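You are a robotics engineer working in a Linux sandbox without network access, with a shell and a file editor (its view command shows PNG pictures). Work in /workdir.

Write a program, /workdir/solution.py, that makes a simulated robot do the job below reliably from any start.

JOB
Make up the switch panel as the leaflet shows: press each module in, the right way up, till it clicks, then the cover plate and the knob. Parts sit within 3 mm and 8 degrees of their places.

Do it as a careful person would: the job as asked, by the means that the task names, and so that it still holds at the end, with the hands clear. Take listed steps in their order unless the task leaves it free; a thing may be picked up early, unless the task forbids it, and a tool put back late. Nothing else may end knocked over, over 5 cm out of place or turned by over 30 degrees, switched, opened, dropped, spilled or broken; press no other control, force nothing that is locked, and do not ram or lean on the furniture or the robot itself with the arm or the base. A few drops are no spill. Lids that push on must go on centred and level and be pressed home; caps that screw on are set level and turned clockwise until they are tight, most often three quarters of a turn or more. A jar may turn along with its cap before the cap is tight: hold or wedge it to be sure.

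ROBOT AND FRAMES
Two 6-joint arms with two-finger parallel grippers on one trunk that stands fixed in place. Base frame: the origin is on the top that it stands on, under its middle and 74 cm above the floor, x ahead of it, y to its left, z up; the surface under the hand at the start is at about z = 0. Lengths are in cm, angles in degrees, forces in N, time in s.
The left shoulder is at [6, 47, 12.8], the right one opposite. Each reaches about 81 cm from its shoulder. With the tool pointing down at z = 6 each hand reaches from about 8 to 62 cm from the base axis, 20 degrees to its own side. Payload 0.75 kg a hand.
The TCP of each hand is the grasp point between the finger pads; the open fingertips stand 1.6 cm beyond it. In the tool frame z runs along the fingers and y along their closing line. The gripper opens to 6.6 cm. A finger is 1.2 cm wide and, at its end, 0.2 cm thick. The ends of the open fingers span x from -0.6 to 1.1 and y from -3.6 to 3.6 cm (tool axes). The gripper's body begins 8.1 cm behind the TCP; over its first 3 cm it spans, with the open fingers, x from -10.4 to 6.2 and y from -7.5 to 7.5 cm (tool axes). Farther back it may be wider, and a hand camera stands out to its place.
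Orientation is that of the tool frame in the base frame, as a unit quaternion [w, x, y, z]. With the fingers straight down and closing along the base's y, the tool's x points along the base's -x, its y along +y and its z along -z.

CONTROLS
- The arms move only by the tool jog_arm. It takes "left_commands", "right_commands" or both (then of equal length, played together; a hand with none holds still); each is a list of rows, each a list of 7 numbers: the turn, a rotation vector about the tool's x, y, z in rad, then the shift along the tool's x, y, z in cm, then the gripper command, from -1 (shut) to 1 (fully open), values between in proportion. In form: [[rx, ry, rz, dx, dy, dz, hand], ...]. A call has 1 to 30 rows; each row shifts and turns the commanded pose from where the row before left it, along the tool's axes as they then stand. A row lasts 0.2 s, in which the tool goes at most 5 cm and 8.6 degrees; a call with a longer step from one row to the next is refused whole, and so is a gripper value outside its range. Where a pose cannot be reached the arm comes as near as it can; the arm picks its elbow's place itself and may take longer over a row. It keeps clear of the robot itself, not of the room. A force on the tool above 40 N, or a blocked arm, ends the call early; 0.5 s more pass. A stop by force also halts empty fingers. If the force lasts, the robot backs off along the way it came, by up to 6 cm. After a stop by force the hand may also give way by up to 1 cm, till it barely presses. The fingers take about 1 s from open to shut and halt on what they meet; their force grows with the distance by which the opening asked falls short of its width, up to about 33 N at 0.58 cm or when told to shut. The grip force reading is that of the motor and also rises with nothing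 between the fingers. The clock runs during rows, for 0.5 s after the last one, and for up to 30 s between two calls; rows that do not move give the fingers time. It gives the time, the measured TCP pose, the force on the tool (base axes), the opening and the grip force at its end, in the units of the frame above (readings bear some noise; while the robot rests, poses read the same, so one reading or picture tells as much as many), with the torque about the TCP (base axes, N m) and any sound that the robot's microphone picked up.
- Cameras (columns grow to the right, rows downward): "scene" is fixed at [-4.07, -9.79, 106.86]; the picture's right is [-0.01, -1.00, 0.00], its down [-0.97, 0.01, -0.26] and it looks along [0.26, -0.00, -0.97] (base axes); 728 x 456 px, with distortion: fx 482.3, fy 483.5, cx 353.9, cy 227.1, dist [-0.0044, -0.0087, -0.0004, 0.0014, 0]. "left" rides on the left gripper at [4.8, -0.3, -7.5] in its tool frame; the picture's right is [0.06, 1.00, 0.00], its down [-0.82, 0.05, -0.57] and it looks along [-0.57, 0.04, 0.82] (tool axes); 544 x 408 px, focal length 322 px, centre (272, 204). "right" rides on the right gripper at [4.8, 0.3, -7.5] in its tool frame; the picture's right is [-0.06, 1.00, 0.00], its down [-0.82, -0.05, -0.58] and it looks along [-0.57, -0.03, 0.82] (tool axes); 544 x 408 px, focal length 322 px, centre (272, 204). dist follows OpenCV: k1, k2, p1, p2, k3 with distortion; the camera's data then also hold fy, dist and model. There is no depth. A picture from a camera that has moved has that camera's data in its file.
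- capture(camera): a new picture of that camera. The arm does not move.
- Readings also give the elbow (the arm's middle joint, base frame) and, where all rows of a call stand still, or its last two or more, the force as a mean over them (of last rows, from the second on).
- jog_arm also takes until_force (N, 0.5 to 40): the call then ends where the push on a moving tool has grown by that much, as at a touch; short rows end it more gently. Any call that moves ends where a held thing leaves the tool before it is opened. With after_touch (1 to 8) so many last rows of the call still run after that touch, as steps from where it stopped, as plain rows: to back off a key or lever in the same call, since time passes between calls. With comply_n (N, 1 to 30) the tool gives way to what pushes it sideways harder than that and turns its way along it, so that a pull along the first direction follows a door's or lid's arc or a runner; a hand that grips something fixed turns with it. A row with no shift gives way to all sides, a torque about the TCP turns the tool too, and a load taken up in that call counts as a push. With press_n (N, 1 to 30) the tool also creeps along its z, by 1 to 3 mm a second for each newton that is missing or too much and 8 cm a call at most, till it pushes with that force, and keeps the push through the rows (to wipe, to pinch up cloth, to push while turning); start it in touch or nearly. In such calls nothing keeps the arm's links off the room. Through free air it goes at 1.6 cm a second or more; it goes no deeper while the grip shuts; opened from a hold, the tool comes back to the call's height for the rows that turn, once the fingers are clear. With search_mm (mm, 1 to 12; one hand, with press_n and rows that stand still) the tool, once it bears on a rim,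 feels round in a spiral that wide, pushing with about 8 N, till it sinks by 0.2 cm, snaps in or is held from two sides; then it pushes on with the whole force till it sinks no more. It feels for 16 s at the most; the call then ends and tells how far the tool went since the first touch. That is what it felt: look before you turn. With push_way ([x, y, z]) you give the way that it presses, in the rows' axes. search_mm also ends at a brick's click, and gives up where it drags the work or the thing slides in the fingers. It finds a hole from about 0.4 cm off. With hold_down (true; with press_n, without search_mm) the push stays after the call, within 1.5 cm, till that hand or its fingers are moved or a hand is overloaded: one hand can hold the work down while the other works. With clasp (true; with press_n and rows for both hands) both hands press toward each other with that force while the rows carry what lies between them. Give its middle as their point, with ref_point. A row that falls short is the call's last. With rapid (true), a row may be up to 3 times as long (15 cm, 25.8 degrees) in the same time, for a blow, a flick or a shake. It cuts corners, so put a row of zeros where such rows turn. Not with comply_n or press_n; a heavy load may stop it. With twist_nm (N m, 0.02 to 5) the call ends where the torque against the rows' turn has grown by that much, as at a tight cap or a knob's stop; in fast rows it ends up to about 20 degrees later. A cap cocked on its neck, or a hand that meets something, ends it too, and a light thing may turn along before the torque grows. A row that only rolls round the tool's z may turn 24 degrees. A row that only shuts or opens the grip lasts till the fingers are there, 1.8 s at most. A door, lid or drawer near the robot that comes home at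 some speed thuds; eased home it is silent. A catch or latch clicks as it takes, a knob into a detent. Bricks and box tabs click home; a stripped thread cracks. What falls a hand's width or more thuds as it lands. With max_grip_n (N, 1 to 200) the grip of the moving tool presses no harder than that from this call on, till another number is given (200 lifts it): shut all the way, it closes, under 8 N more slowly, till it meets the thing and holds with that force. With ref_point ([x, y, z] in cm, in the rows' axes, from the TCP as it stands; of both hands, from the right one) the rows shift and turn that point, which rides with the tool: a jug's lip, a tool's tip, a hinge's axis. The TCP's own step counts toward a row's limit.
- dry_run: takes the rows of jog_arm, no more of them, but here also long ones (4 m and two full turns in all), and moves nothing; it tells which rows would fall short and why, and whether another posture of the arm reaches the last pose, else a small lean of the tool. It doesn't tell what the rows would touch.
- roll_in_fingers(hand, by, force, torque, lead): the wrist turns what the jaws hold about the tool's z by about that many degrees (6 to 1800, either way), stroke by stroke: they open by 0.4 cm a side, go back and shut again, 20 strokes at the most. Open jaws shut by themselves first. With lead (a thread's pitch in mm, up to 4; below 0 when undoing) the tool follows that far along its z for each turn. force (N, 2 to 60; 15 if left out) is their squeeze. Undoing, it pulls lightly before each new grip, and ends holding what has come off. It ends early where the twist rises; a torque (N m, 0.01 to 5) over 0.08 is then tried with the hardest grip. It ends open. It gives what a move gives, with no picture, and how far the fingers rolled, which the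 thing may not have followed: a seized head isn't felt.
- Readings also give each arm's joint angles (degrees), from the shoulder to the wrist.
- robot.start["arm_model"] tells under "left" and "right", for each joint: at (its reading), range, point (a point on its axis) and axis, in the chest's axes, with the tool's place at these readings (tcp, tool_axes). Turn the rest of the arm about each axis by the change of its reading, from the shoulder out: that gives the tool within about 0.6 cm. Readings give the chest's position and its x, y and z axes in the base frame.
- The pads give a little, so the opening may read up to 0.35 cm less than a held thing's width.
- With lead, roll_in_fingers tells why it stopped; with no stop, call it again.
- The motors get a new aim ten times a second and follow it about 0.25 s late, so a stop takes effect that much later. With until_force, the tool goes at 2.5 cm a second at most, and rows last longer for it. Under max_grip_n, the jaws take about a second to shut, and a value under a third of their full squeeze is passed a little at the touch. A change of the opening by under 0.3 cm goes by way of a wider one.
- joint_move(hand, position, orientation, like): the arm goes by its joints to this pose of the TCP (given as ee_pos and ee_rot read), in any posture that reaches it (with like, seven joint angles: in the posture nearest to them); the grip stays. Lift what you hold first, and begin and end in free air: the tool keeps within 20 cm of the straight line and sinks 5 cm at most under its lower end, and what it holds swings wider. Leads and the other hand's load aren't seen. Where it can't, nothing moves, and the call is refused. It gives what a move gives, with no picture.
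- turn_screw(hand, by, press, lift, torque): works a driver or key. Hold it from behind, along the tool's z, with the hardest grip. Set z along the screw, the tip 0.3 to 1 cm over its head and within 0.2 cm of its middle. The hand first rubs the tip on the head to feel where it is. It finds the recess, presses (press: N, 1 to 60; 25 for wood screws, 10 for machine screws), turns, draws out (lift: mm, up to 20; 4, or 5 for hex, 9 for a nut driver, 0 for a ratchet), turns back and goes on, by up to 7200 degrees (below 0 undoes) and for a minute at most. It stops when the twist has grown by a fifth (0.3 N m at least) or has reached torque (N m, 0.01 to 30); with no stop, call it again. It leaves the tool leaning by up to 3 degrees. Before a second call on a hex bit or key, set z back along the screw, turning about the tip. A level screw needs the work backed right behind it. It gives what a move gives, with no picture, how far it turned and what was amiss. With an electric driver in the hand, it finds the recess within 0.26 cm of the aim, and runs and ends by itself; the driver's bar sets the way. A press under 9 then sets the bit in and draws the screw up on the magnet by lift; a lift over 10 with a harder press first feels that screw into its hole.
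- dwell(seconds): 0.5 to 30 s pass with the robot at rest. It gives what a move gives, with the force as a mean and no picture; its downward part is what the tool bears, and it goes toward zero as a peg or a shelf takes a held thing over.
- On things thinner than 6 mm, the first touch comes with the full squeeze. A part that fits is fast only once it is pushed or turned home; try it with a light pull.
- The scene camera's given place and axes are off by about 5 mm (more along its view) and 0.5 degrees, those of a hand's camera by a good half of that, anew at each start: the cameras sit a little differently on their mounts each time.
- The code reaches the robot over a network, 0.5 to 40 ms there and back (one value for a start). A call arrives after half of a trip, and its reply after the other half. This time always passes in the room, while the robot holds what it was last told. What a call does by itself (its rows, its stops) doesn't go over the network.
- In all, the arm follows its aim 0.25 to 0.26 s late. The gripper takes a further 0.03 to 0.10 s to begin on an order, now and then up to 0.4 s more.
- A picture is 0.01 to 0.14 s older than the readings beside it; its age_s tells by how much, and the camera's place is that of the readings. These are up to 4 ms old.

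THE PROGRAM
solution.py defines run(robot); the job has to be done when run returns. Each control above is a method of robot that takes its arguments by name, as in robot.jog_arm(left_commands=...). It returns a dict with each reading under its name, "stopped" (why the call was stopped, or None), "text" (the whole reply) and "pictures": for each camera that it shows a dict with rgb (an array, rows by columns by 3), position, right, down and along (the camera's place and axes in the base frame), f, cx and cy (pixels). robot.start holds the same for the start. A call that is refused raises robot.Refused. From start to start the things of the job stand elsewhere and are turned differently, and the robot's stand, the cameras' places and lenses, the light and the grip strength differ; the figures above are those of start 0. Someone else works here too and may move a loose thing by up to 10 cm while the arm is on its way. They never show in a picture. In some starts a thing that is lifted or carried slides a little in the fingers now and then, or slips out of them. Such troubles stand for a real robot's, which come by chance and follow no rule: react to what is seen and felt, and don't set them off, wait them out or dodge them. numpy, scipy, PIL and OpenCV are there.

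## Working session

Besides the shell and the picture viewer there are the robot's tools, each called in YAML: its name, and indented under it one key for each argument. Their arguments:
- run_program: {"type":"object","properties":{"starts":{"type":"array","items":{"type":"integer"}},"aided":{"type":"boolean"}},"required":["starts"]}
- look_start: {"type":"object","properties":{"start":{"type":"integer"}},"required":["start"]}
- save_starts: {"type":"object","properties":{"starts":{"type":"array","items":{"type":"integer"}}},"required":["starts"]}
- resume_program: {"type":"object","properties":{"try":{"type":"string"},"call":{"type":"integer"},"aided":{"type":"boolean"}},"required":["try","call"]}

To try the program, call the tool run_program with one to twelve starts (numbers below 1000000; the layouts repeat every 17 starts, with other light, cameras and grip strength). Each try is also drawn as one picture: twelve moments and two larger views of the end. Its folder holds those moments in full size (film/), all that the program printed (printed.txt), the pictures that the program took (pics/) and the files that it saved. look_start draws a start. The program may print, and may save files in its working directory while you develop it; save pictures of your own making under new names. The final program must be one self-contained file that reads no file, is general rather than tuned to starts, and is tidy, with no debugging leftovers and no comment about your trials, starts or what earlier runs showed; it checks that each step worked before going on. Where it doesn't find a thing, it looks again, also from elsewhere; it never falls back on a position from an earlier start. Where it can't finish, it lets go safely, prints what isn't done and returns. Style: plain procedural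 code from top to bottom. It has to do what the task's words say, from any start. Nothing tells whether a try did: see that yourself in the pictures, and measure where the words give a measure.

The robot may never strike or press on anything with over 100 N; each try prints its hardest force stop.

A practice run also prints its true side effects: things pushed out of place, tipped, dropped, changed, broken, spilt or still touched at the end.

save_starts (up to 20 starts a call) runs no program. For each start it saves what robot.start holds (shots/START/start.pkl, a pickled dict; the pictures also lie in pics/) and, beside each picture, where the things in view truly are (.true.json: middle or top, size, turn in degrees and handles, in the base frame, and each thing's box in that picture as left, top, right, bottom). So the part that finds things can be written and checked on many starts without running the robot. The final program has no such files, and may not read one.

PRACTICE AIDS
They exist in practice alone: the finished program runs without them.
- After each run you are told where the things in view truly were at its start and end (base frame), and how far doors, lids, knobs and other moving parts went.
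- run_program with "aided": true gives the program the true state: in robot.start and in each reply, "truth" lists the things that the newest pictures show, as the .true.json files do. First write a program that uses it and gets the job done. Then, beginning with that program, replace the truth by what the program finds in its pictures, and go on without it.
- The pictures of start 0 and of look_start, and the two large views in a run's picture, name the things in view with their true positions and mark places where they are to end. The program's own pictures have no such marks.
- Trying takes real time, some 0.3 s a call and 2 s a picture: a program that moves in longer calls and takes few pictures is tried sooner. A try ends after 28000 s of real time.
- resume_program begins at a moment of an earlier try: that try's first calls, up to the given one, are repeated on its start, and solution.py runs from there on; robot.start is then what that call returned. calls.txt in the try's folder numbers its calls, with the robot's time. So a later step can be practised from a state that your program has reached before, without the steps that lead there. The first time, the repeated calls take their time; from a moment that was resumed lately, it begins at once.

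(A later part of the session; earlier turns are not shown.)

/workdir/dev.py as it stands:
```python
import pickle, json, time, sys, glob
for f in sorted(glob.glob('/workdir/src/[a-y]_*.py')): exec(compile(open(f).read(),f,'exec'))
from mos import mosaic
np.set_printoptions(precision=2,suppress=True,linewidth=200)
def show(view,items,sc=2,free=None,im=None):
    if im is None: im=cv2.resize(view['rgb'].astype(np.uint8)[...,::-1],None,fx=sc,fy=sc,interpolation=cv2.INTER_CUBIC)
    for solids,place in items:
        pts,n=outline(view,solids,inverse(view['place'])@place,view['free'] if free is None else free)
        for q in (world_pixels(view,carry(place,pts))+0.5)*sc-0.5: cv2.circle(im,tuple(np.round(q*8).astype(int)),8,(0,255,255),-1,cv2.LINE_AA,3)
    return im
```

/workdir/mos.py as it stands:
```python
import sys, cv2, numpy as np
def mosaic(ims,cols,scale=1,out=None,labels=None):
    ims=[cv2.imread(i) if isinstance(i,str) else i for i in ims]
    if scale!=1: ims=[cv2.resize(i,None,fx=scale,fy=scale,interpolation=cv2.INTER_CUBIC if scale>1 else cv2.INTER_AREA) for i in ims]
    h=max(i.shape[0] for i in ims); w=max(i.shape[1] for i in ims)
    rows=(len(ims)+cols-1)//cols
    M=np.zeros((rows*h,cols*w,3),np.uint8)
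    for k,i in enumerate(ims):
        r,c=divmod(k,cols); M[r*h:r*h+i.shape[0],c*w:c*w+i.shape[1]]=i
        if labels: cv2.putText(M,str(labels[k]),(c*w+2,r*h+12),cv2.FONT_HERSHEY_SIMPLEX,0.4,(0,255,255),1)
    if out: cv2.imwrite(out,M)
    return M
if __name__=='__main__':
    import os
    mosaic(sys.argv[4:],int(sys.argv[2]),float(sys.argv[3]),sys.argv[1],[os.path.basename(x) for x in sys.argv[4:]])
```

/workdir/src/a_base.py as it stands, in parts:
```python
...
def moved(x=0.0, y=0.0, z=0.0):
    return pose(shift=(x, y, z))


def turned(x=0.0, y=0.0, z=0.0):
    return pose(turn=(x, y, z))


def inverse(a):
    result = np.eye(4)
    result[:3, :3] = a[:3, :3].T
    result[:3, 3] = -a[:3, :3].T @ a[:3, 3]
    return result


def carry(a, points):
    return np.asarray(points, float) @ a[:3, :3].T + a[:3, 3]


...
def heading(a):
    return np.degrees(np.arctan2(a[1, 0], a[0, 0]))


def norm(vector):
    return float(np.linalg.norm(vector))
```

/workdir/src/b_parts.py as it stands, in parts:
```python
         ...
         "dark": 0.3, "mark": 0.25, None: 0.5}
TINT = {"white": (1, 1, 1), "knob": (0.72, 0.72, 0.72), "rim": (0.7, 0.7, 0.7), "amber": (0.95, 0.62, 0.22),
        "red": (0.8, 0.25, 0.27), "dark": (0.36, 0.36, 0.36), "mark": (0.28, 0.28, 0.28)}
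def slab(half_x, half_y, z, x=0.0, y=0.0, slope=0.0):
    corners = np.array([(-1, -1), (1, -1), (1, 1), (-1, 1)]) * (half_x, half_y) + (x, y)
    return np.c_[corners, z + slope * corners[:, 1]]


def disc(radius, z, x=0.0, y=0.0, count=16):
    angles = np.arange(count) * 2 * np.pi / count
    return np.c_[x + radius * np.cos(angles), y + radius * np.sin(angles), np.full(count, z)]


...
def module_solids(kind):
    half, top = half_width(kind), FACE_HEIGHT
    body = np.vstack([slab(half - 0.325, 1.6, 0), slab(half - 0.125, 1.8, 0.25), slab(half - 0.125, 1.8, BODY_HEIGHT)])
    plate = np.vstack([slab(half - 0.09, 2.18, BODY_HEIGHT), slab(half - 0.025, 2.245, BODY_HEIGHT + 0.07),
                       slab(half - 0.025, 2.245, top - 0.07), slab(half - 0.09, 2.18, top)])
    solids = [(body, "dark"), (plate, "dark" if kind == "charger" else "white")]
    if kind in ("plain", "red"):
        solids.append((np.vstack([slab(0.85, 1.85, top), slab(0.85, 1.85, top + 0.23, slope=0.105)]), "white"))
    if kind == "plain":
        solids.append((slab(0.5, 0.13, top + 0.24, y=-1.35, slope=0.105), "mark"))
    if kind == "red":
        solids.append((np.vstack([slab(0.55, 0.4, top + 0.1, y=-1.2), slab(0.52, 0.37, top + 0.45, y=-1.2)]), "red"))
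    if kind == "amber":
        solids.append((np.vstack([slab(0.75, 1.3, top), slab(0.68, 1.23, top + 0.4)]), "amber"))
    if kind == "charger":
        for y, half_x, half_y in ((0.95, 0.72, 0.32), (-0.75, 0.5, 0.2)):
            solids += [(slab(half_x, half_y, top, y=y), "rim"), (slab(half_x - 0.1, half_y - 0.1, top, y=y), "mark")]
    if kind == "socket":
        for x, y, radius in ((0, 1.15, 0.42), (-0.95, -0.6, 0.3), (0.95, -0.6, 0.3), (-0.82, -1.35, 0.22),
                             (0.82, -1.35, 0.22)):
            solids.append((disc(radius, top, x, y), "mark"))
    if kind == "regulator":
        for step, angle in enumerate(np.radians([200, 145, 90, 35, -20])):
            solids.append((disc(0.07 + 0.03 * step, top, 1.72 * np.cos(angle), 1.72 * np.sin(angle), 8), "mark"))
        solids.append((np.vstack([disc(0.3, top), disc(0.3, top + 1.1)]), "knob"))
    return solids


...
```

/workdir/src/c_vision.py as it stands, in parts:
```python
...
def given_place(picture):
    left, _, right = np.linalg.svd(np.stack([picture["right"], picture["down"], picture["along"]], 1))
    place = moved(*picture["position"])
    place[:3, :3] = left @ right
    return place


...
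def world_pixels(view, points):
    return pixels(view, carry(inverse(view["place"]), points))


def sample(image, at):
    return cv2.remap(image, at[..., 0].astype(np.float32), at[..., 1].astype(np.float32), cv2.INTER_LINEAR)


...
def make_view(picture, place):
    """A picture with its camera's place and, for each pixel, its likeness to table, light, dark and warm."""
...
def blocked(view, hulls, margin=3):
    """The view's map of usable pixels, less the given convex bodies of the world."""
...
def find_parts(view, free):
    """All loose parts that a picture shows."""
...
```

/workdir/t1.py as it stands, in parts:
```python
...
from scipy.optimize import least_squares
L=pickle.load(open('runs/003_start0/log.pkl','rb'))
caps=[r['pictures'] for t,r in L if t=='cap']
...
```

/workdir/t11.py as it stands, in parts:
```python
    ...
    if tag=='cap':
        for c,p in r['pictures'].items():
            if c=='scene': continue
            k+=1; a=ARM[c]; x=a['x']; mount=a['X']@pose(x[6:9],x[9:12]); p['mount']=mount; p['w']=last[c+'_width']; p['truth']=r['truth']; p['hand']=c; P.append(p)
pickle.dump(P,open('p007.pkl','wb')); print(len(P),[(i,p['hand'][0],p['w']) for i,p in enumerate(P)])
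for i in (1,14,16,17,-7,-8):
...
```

View /workdir/v/a.png

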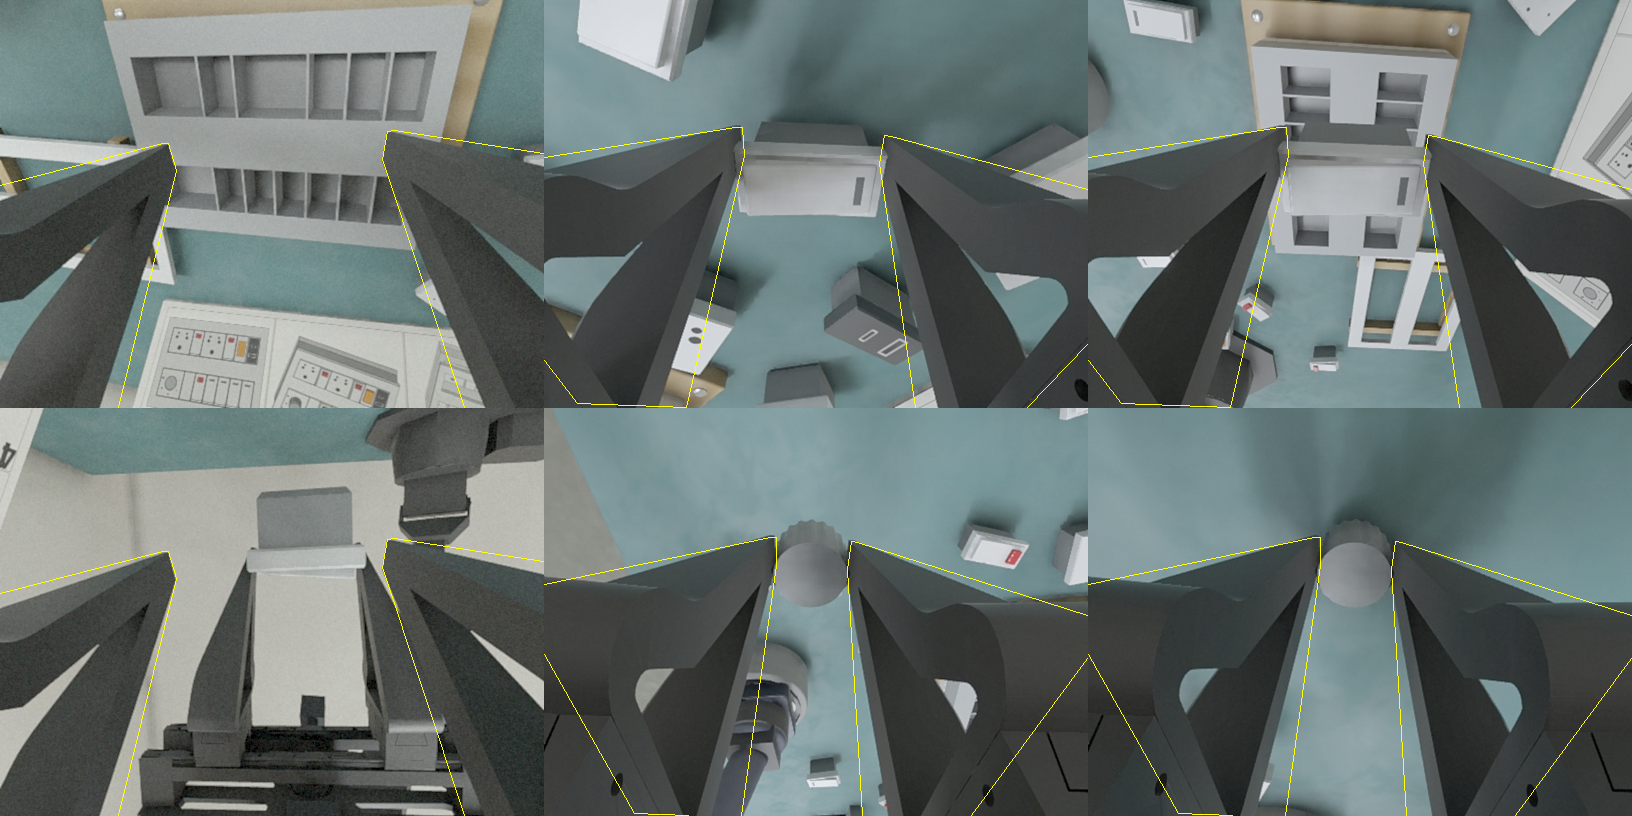

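```bash
cd /workdir && cat > t12.py <<'EOF'
exec(open('dev.py').read())
def fingers(w):
    return [np.array([(x,s*(w/2+y),z) for z,xs,ys in ((1.6,(-0.2,0.75),(0,0.2)),(-5,(-2.15,2.7),(0.25,2.0)),(-5.5,(-2.15,2.7),(0.25,8.0))) for x in xs for y in ys]) for s in (-1,1)]
L3=pickle.load(open('runs/003_start0/log.pkl','rb'))
P=[p for p in pickle.load(open('p007.pkl','rb')) if p['hand']=='left' and p['w']>5][3:]
X={p['hand']:p['mount'] for p in pickle.load(open('p007.pkl','rb'))}
for tag,r in L3:
    if tag=='cap':
        for c,p in r['pictures'].items():
            if c!='scene': p.update(cam=given_place(p),mount=X[c],w=6.59,hand=c); P.append(p)
print(len(P)); ims=[]; F=[]
for p in P:
    v=make_view(p,p['cam']); tool=p['cam']@inverse(p['mount'])
    free=blocked(v,[carry(tool,f) for f in fingers(p['w'])]); t=time.time()
    parts=find_parts(v,free); im=show(v,[(SOLIDS[q['kind']],q['place']) for q in parts],1,free)
    for q in parts:
        u=world_pixels(v,q['place'][:3,3]).astype(int); cv2.putText(im,f"{q['kind']} {q['match']:.2f} {q['edges']:.2f} {q['clear']:.1f}",tuple(map(int,u-(40,0))),0,0.45,(0,0,255)); F.append((p,q,free))
    cv2.putText(im,f'{len(ims)} {time.time()-t:.1f}s',(5,15),0,0.5,(0,0,255)); ims.append(im)
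pickle.dump(F,open('faces.pkl','wb'))
mosaic(ims[:16],4,0.9,'v/a.png')
EOF
python3 t12.py
```

```text
24
```

View /workdir/v/a.png

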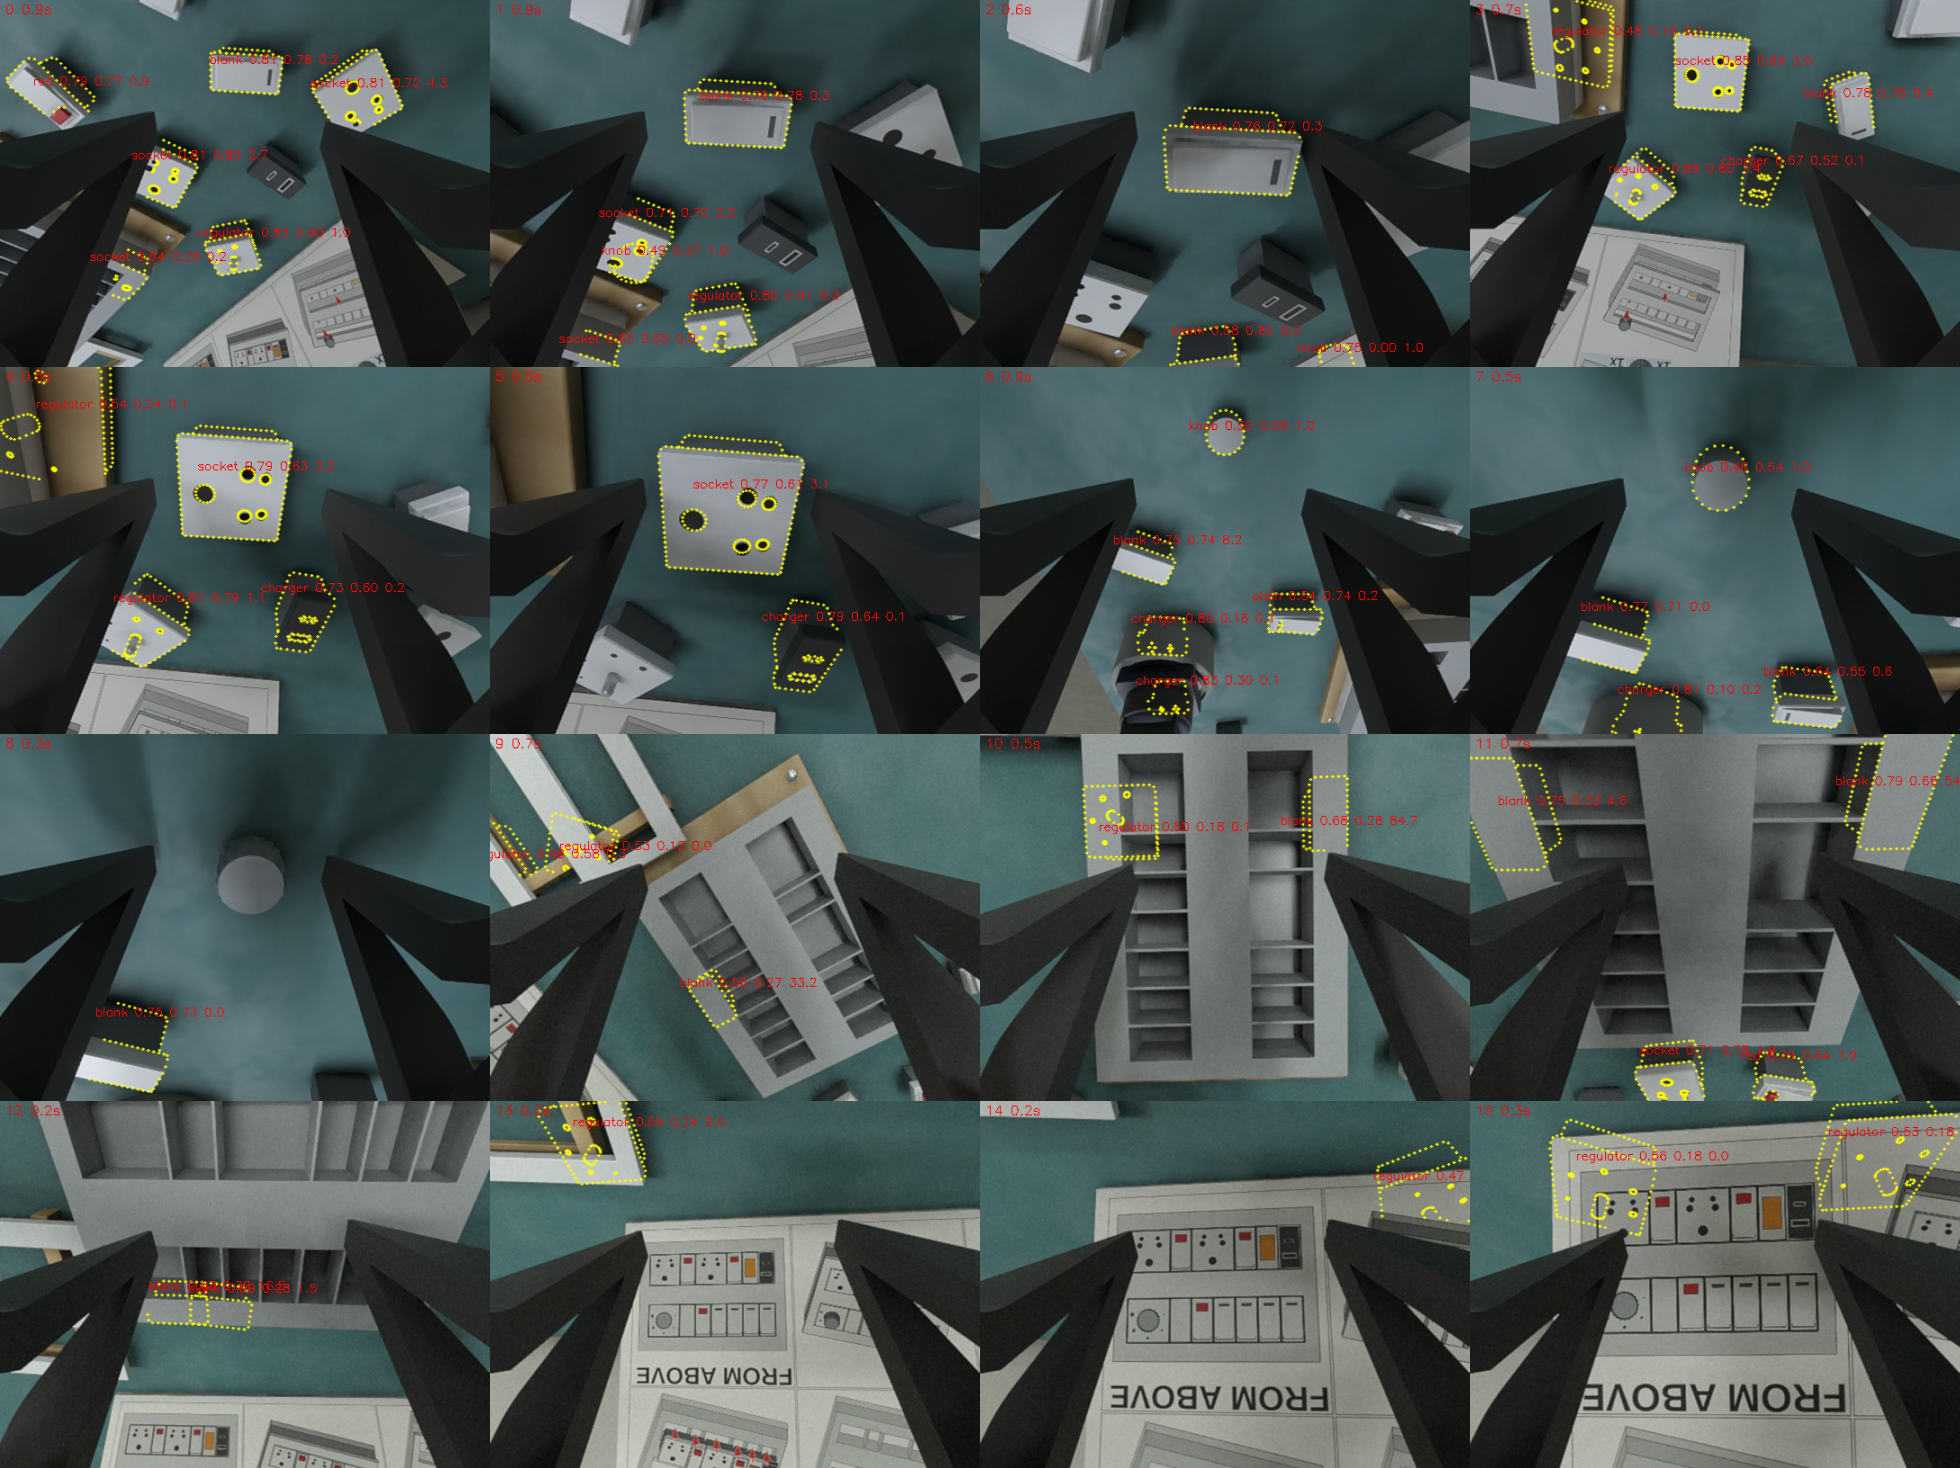

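```bash
cd /workdir && cat > t13.py <<'EOF'
exec(open('dev.py').read())
F=pickle.load(open('faces.pkl','rb')); th=json.load(open('shots/0/pics/000_scene.true.json'))['things']
best={}
for p,q,free in F:
    t=min(th[:14],key=lambda t:norm(np.array(t['centre'][:2])-q['place'][:2,3]))
    if norm(np.array(t['centre'][:2])-q['place'][:2,3])>2.5 or q['edges']<0.5: continue
    pl=q['place']@turned(z=round(((t['yaw']-heading(q['place']))%360)/90)*90)
    eye=carry(inverse(pl),p['cam'][:3,3]); best.setdefault(t['name'],[]).append((norm(eye)**2/eye[2],p,pl,eye))
ims=[]
for n,L in best.items():
    L.sort(key=lambda x:x[0])
    for d,p,pl,eye in L[:2]:
        v=make_view(p,p['cam']); x,y=np.meshgrid(np.arange(-2.6,2.6,1/75),np.arange(2.6,-2.6,-1/75))
        im=sample(v['rgb'],world_pixels(v,carry(pl,np.dstack([x,y,0*x+FACE_HEIGHT]))))[...,::-1]; im=np.clip(im*230/np.percentile(im,99),0,255).astype(np.uint8)
        for g in np.arange(-2.5,2.6,0.5):
            k=int(round((g+2.6)*75)); im[k,::4]=(0,255,255) if g else (0,0,255); im[::4,k]=(0,255,255) if g else (0,0,255)
        cv2.putText(im,f'{n[:10]} {eye.round(1)}',(3,14),0,0.5,(0,0,255)); ims.append(im)
mosaic(ims,5,1,'v/a.png')
EOF
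python3 t13.py
```

```text
(no output)
```

View /workdir/v/a.png

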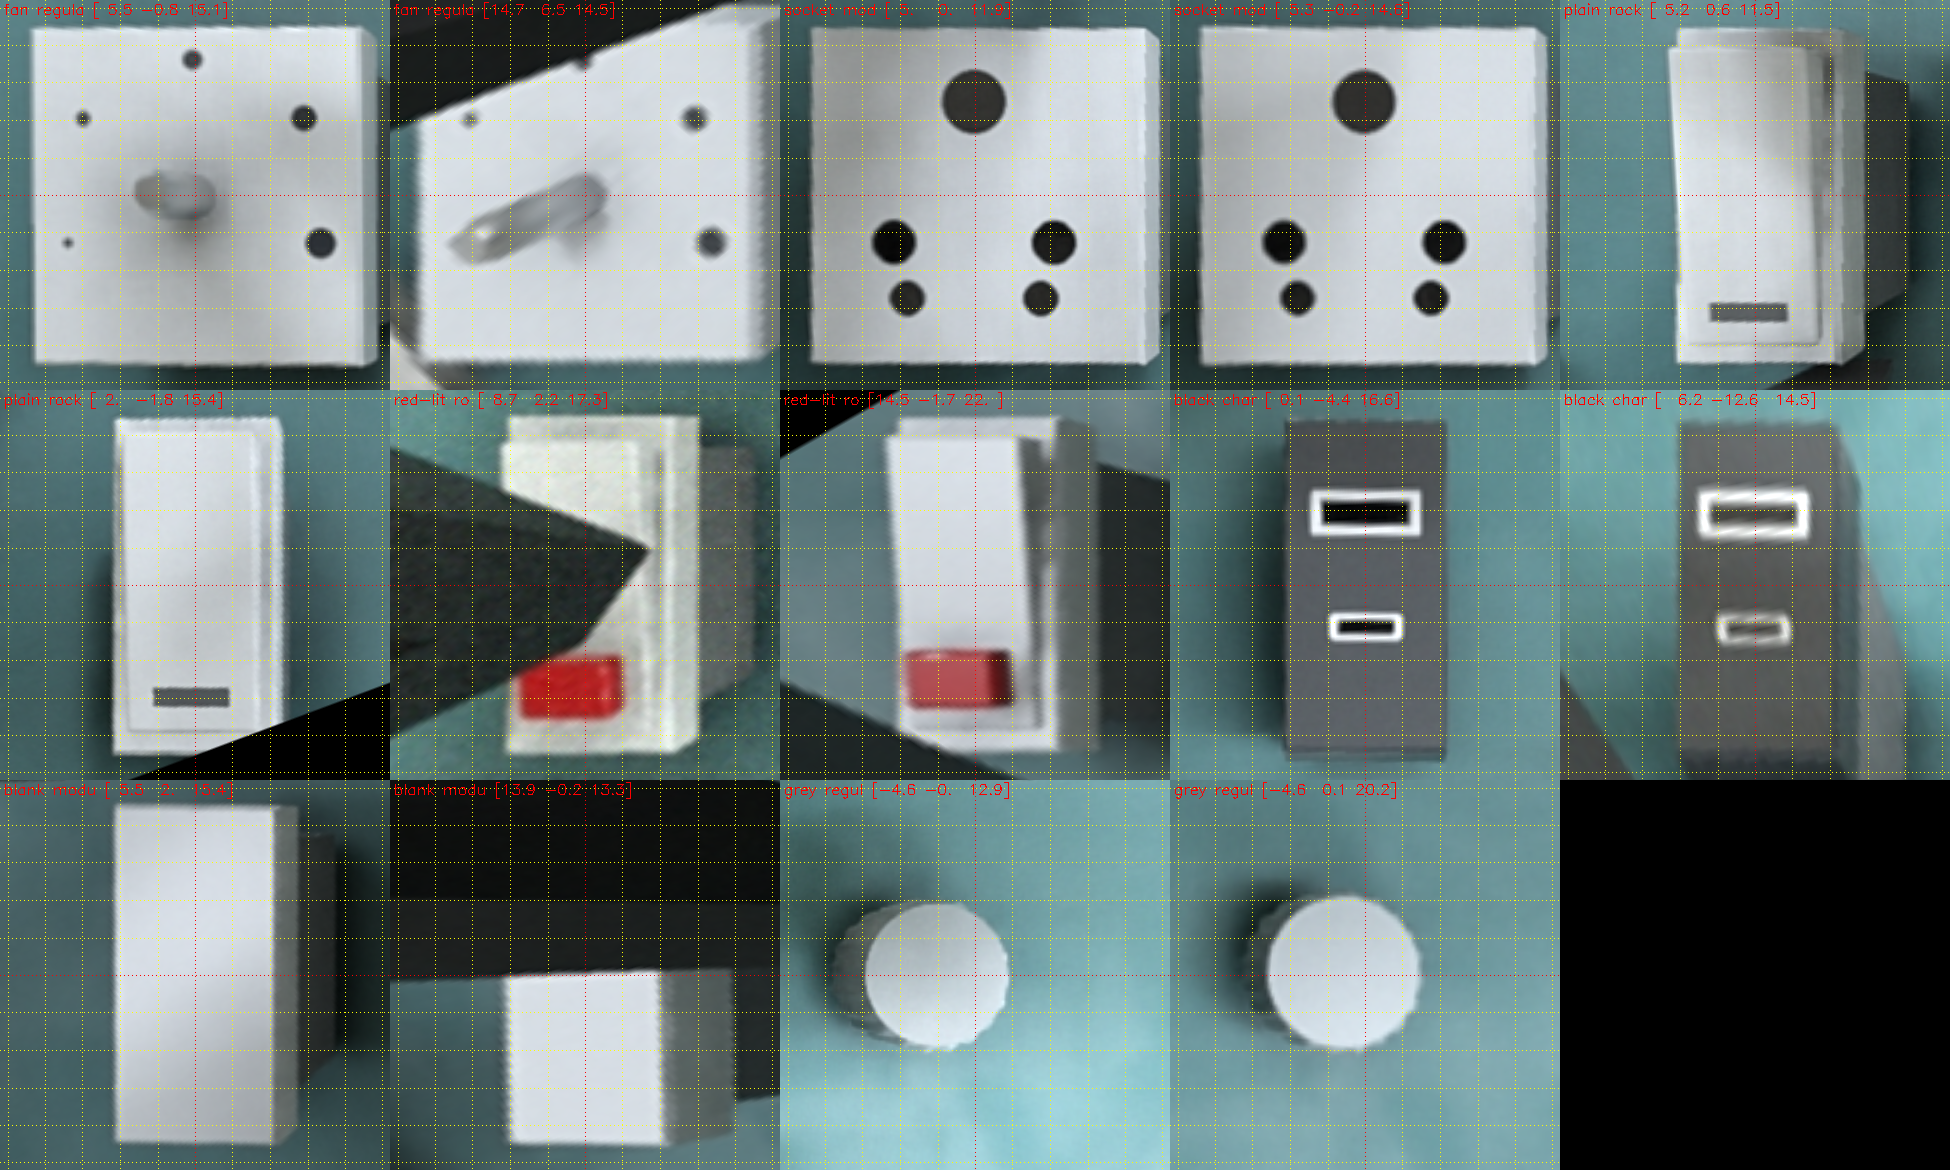

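```bash
cd /workdir && python3 - <<'EOF'
s=open('src/b_parts.py').read()
s=s.replace("np.vstack([slab(0.85, 1.85, top), slab(0.85, 1.85, top + 0.23, slope=0.105)])","np.vstack([slab(0.9, 1.95, top), slab(0.9, 1.95, top + 0.27, slope=0.095)])")
s=s.replace("slab(0.5, 0.13, top + 0.24, y=-1.35, slope=0.105)","slab(0.5, 0.12, top + 0.28, y=-1.53, slope=0.095)")
s=s.replace("np.vstack([slab(0.55, 0.4, top + 0.1, y=-1.2), slab(0.52, 0.37, top + 0.45, y=-1.2)])","np.vstack([slab(0.55, 0.38, top + 0.15, y=-1.27), slab(0.55, 0.38, top + 0.5, y=-1.27)])")
s=s.replace("((0.95, 0.72, 0.32), (-0.75, 0.5, 0.2))","((0.97, 0.73, 0.3), (-0.55, 0.48, 0.19))")
s=s.replace("slab(half_x - 0.1, half_y - 0.1, top, y=y)","slab(half_x - 0.12, half_y - 0.11, top, y=y)")
s=s.replace("""((0, 1.15, 0.42), (-0.95, -0.6, 0.3), (0.95, -0.6, 0.3), (-0.82, -1.35, 0.22),
                             (0.82, -1.35, 0.22))""","""((0, 1.25, 0.42), (-1.07, -0.62, 0.3), (1.07, -0.62, 0.3), (-0.89, -1.37, 0.24),
                             (0.89, -1.37, 0.24))""")
s=s.replace("disc(0.07 + 0.03 * step, top, 1.72 * np.cos(angle), 1.72 * np.sin(angle), 8)","disc(0.07 + 0.033 * step, top, 1.8 * np.cos(angle), 1.8 * np.sin(angle), 8)")
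s=s.replace('"rim": (0.7, 0.7, 0.7)','"rim": (0.9, 0.9, 0.9)')
open('src/b_parts.py','w').write(s)
EOF
cat > t14.py <<'EOF'
exec(open('dev.py').read())
L3=pickle.load(open('runs/003_start0/log.pkl','rb')); P=[]
for tag,r in L3:
    if tag=='cap':
        for c,p in r['pictures'].items():
            if c!='scene': P.append(p)
C=moved(36.8,-27.3,1.6)@turned(z=-92); ims=[]
for p in P:
    v=make_view(p,given_place(p)); u=world_pixels(v,C[:3,3])
    if 50<u[0]<500 and 0<u[1]<400: ims.append(p['rgb'][...,::-1])
print(len(ims)); mosaic(ims[:2],2,1.8,'v/a.png')
EOF
python3 t14.py
```

```text
2
```

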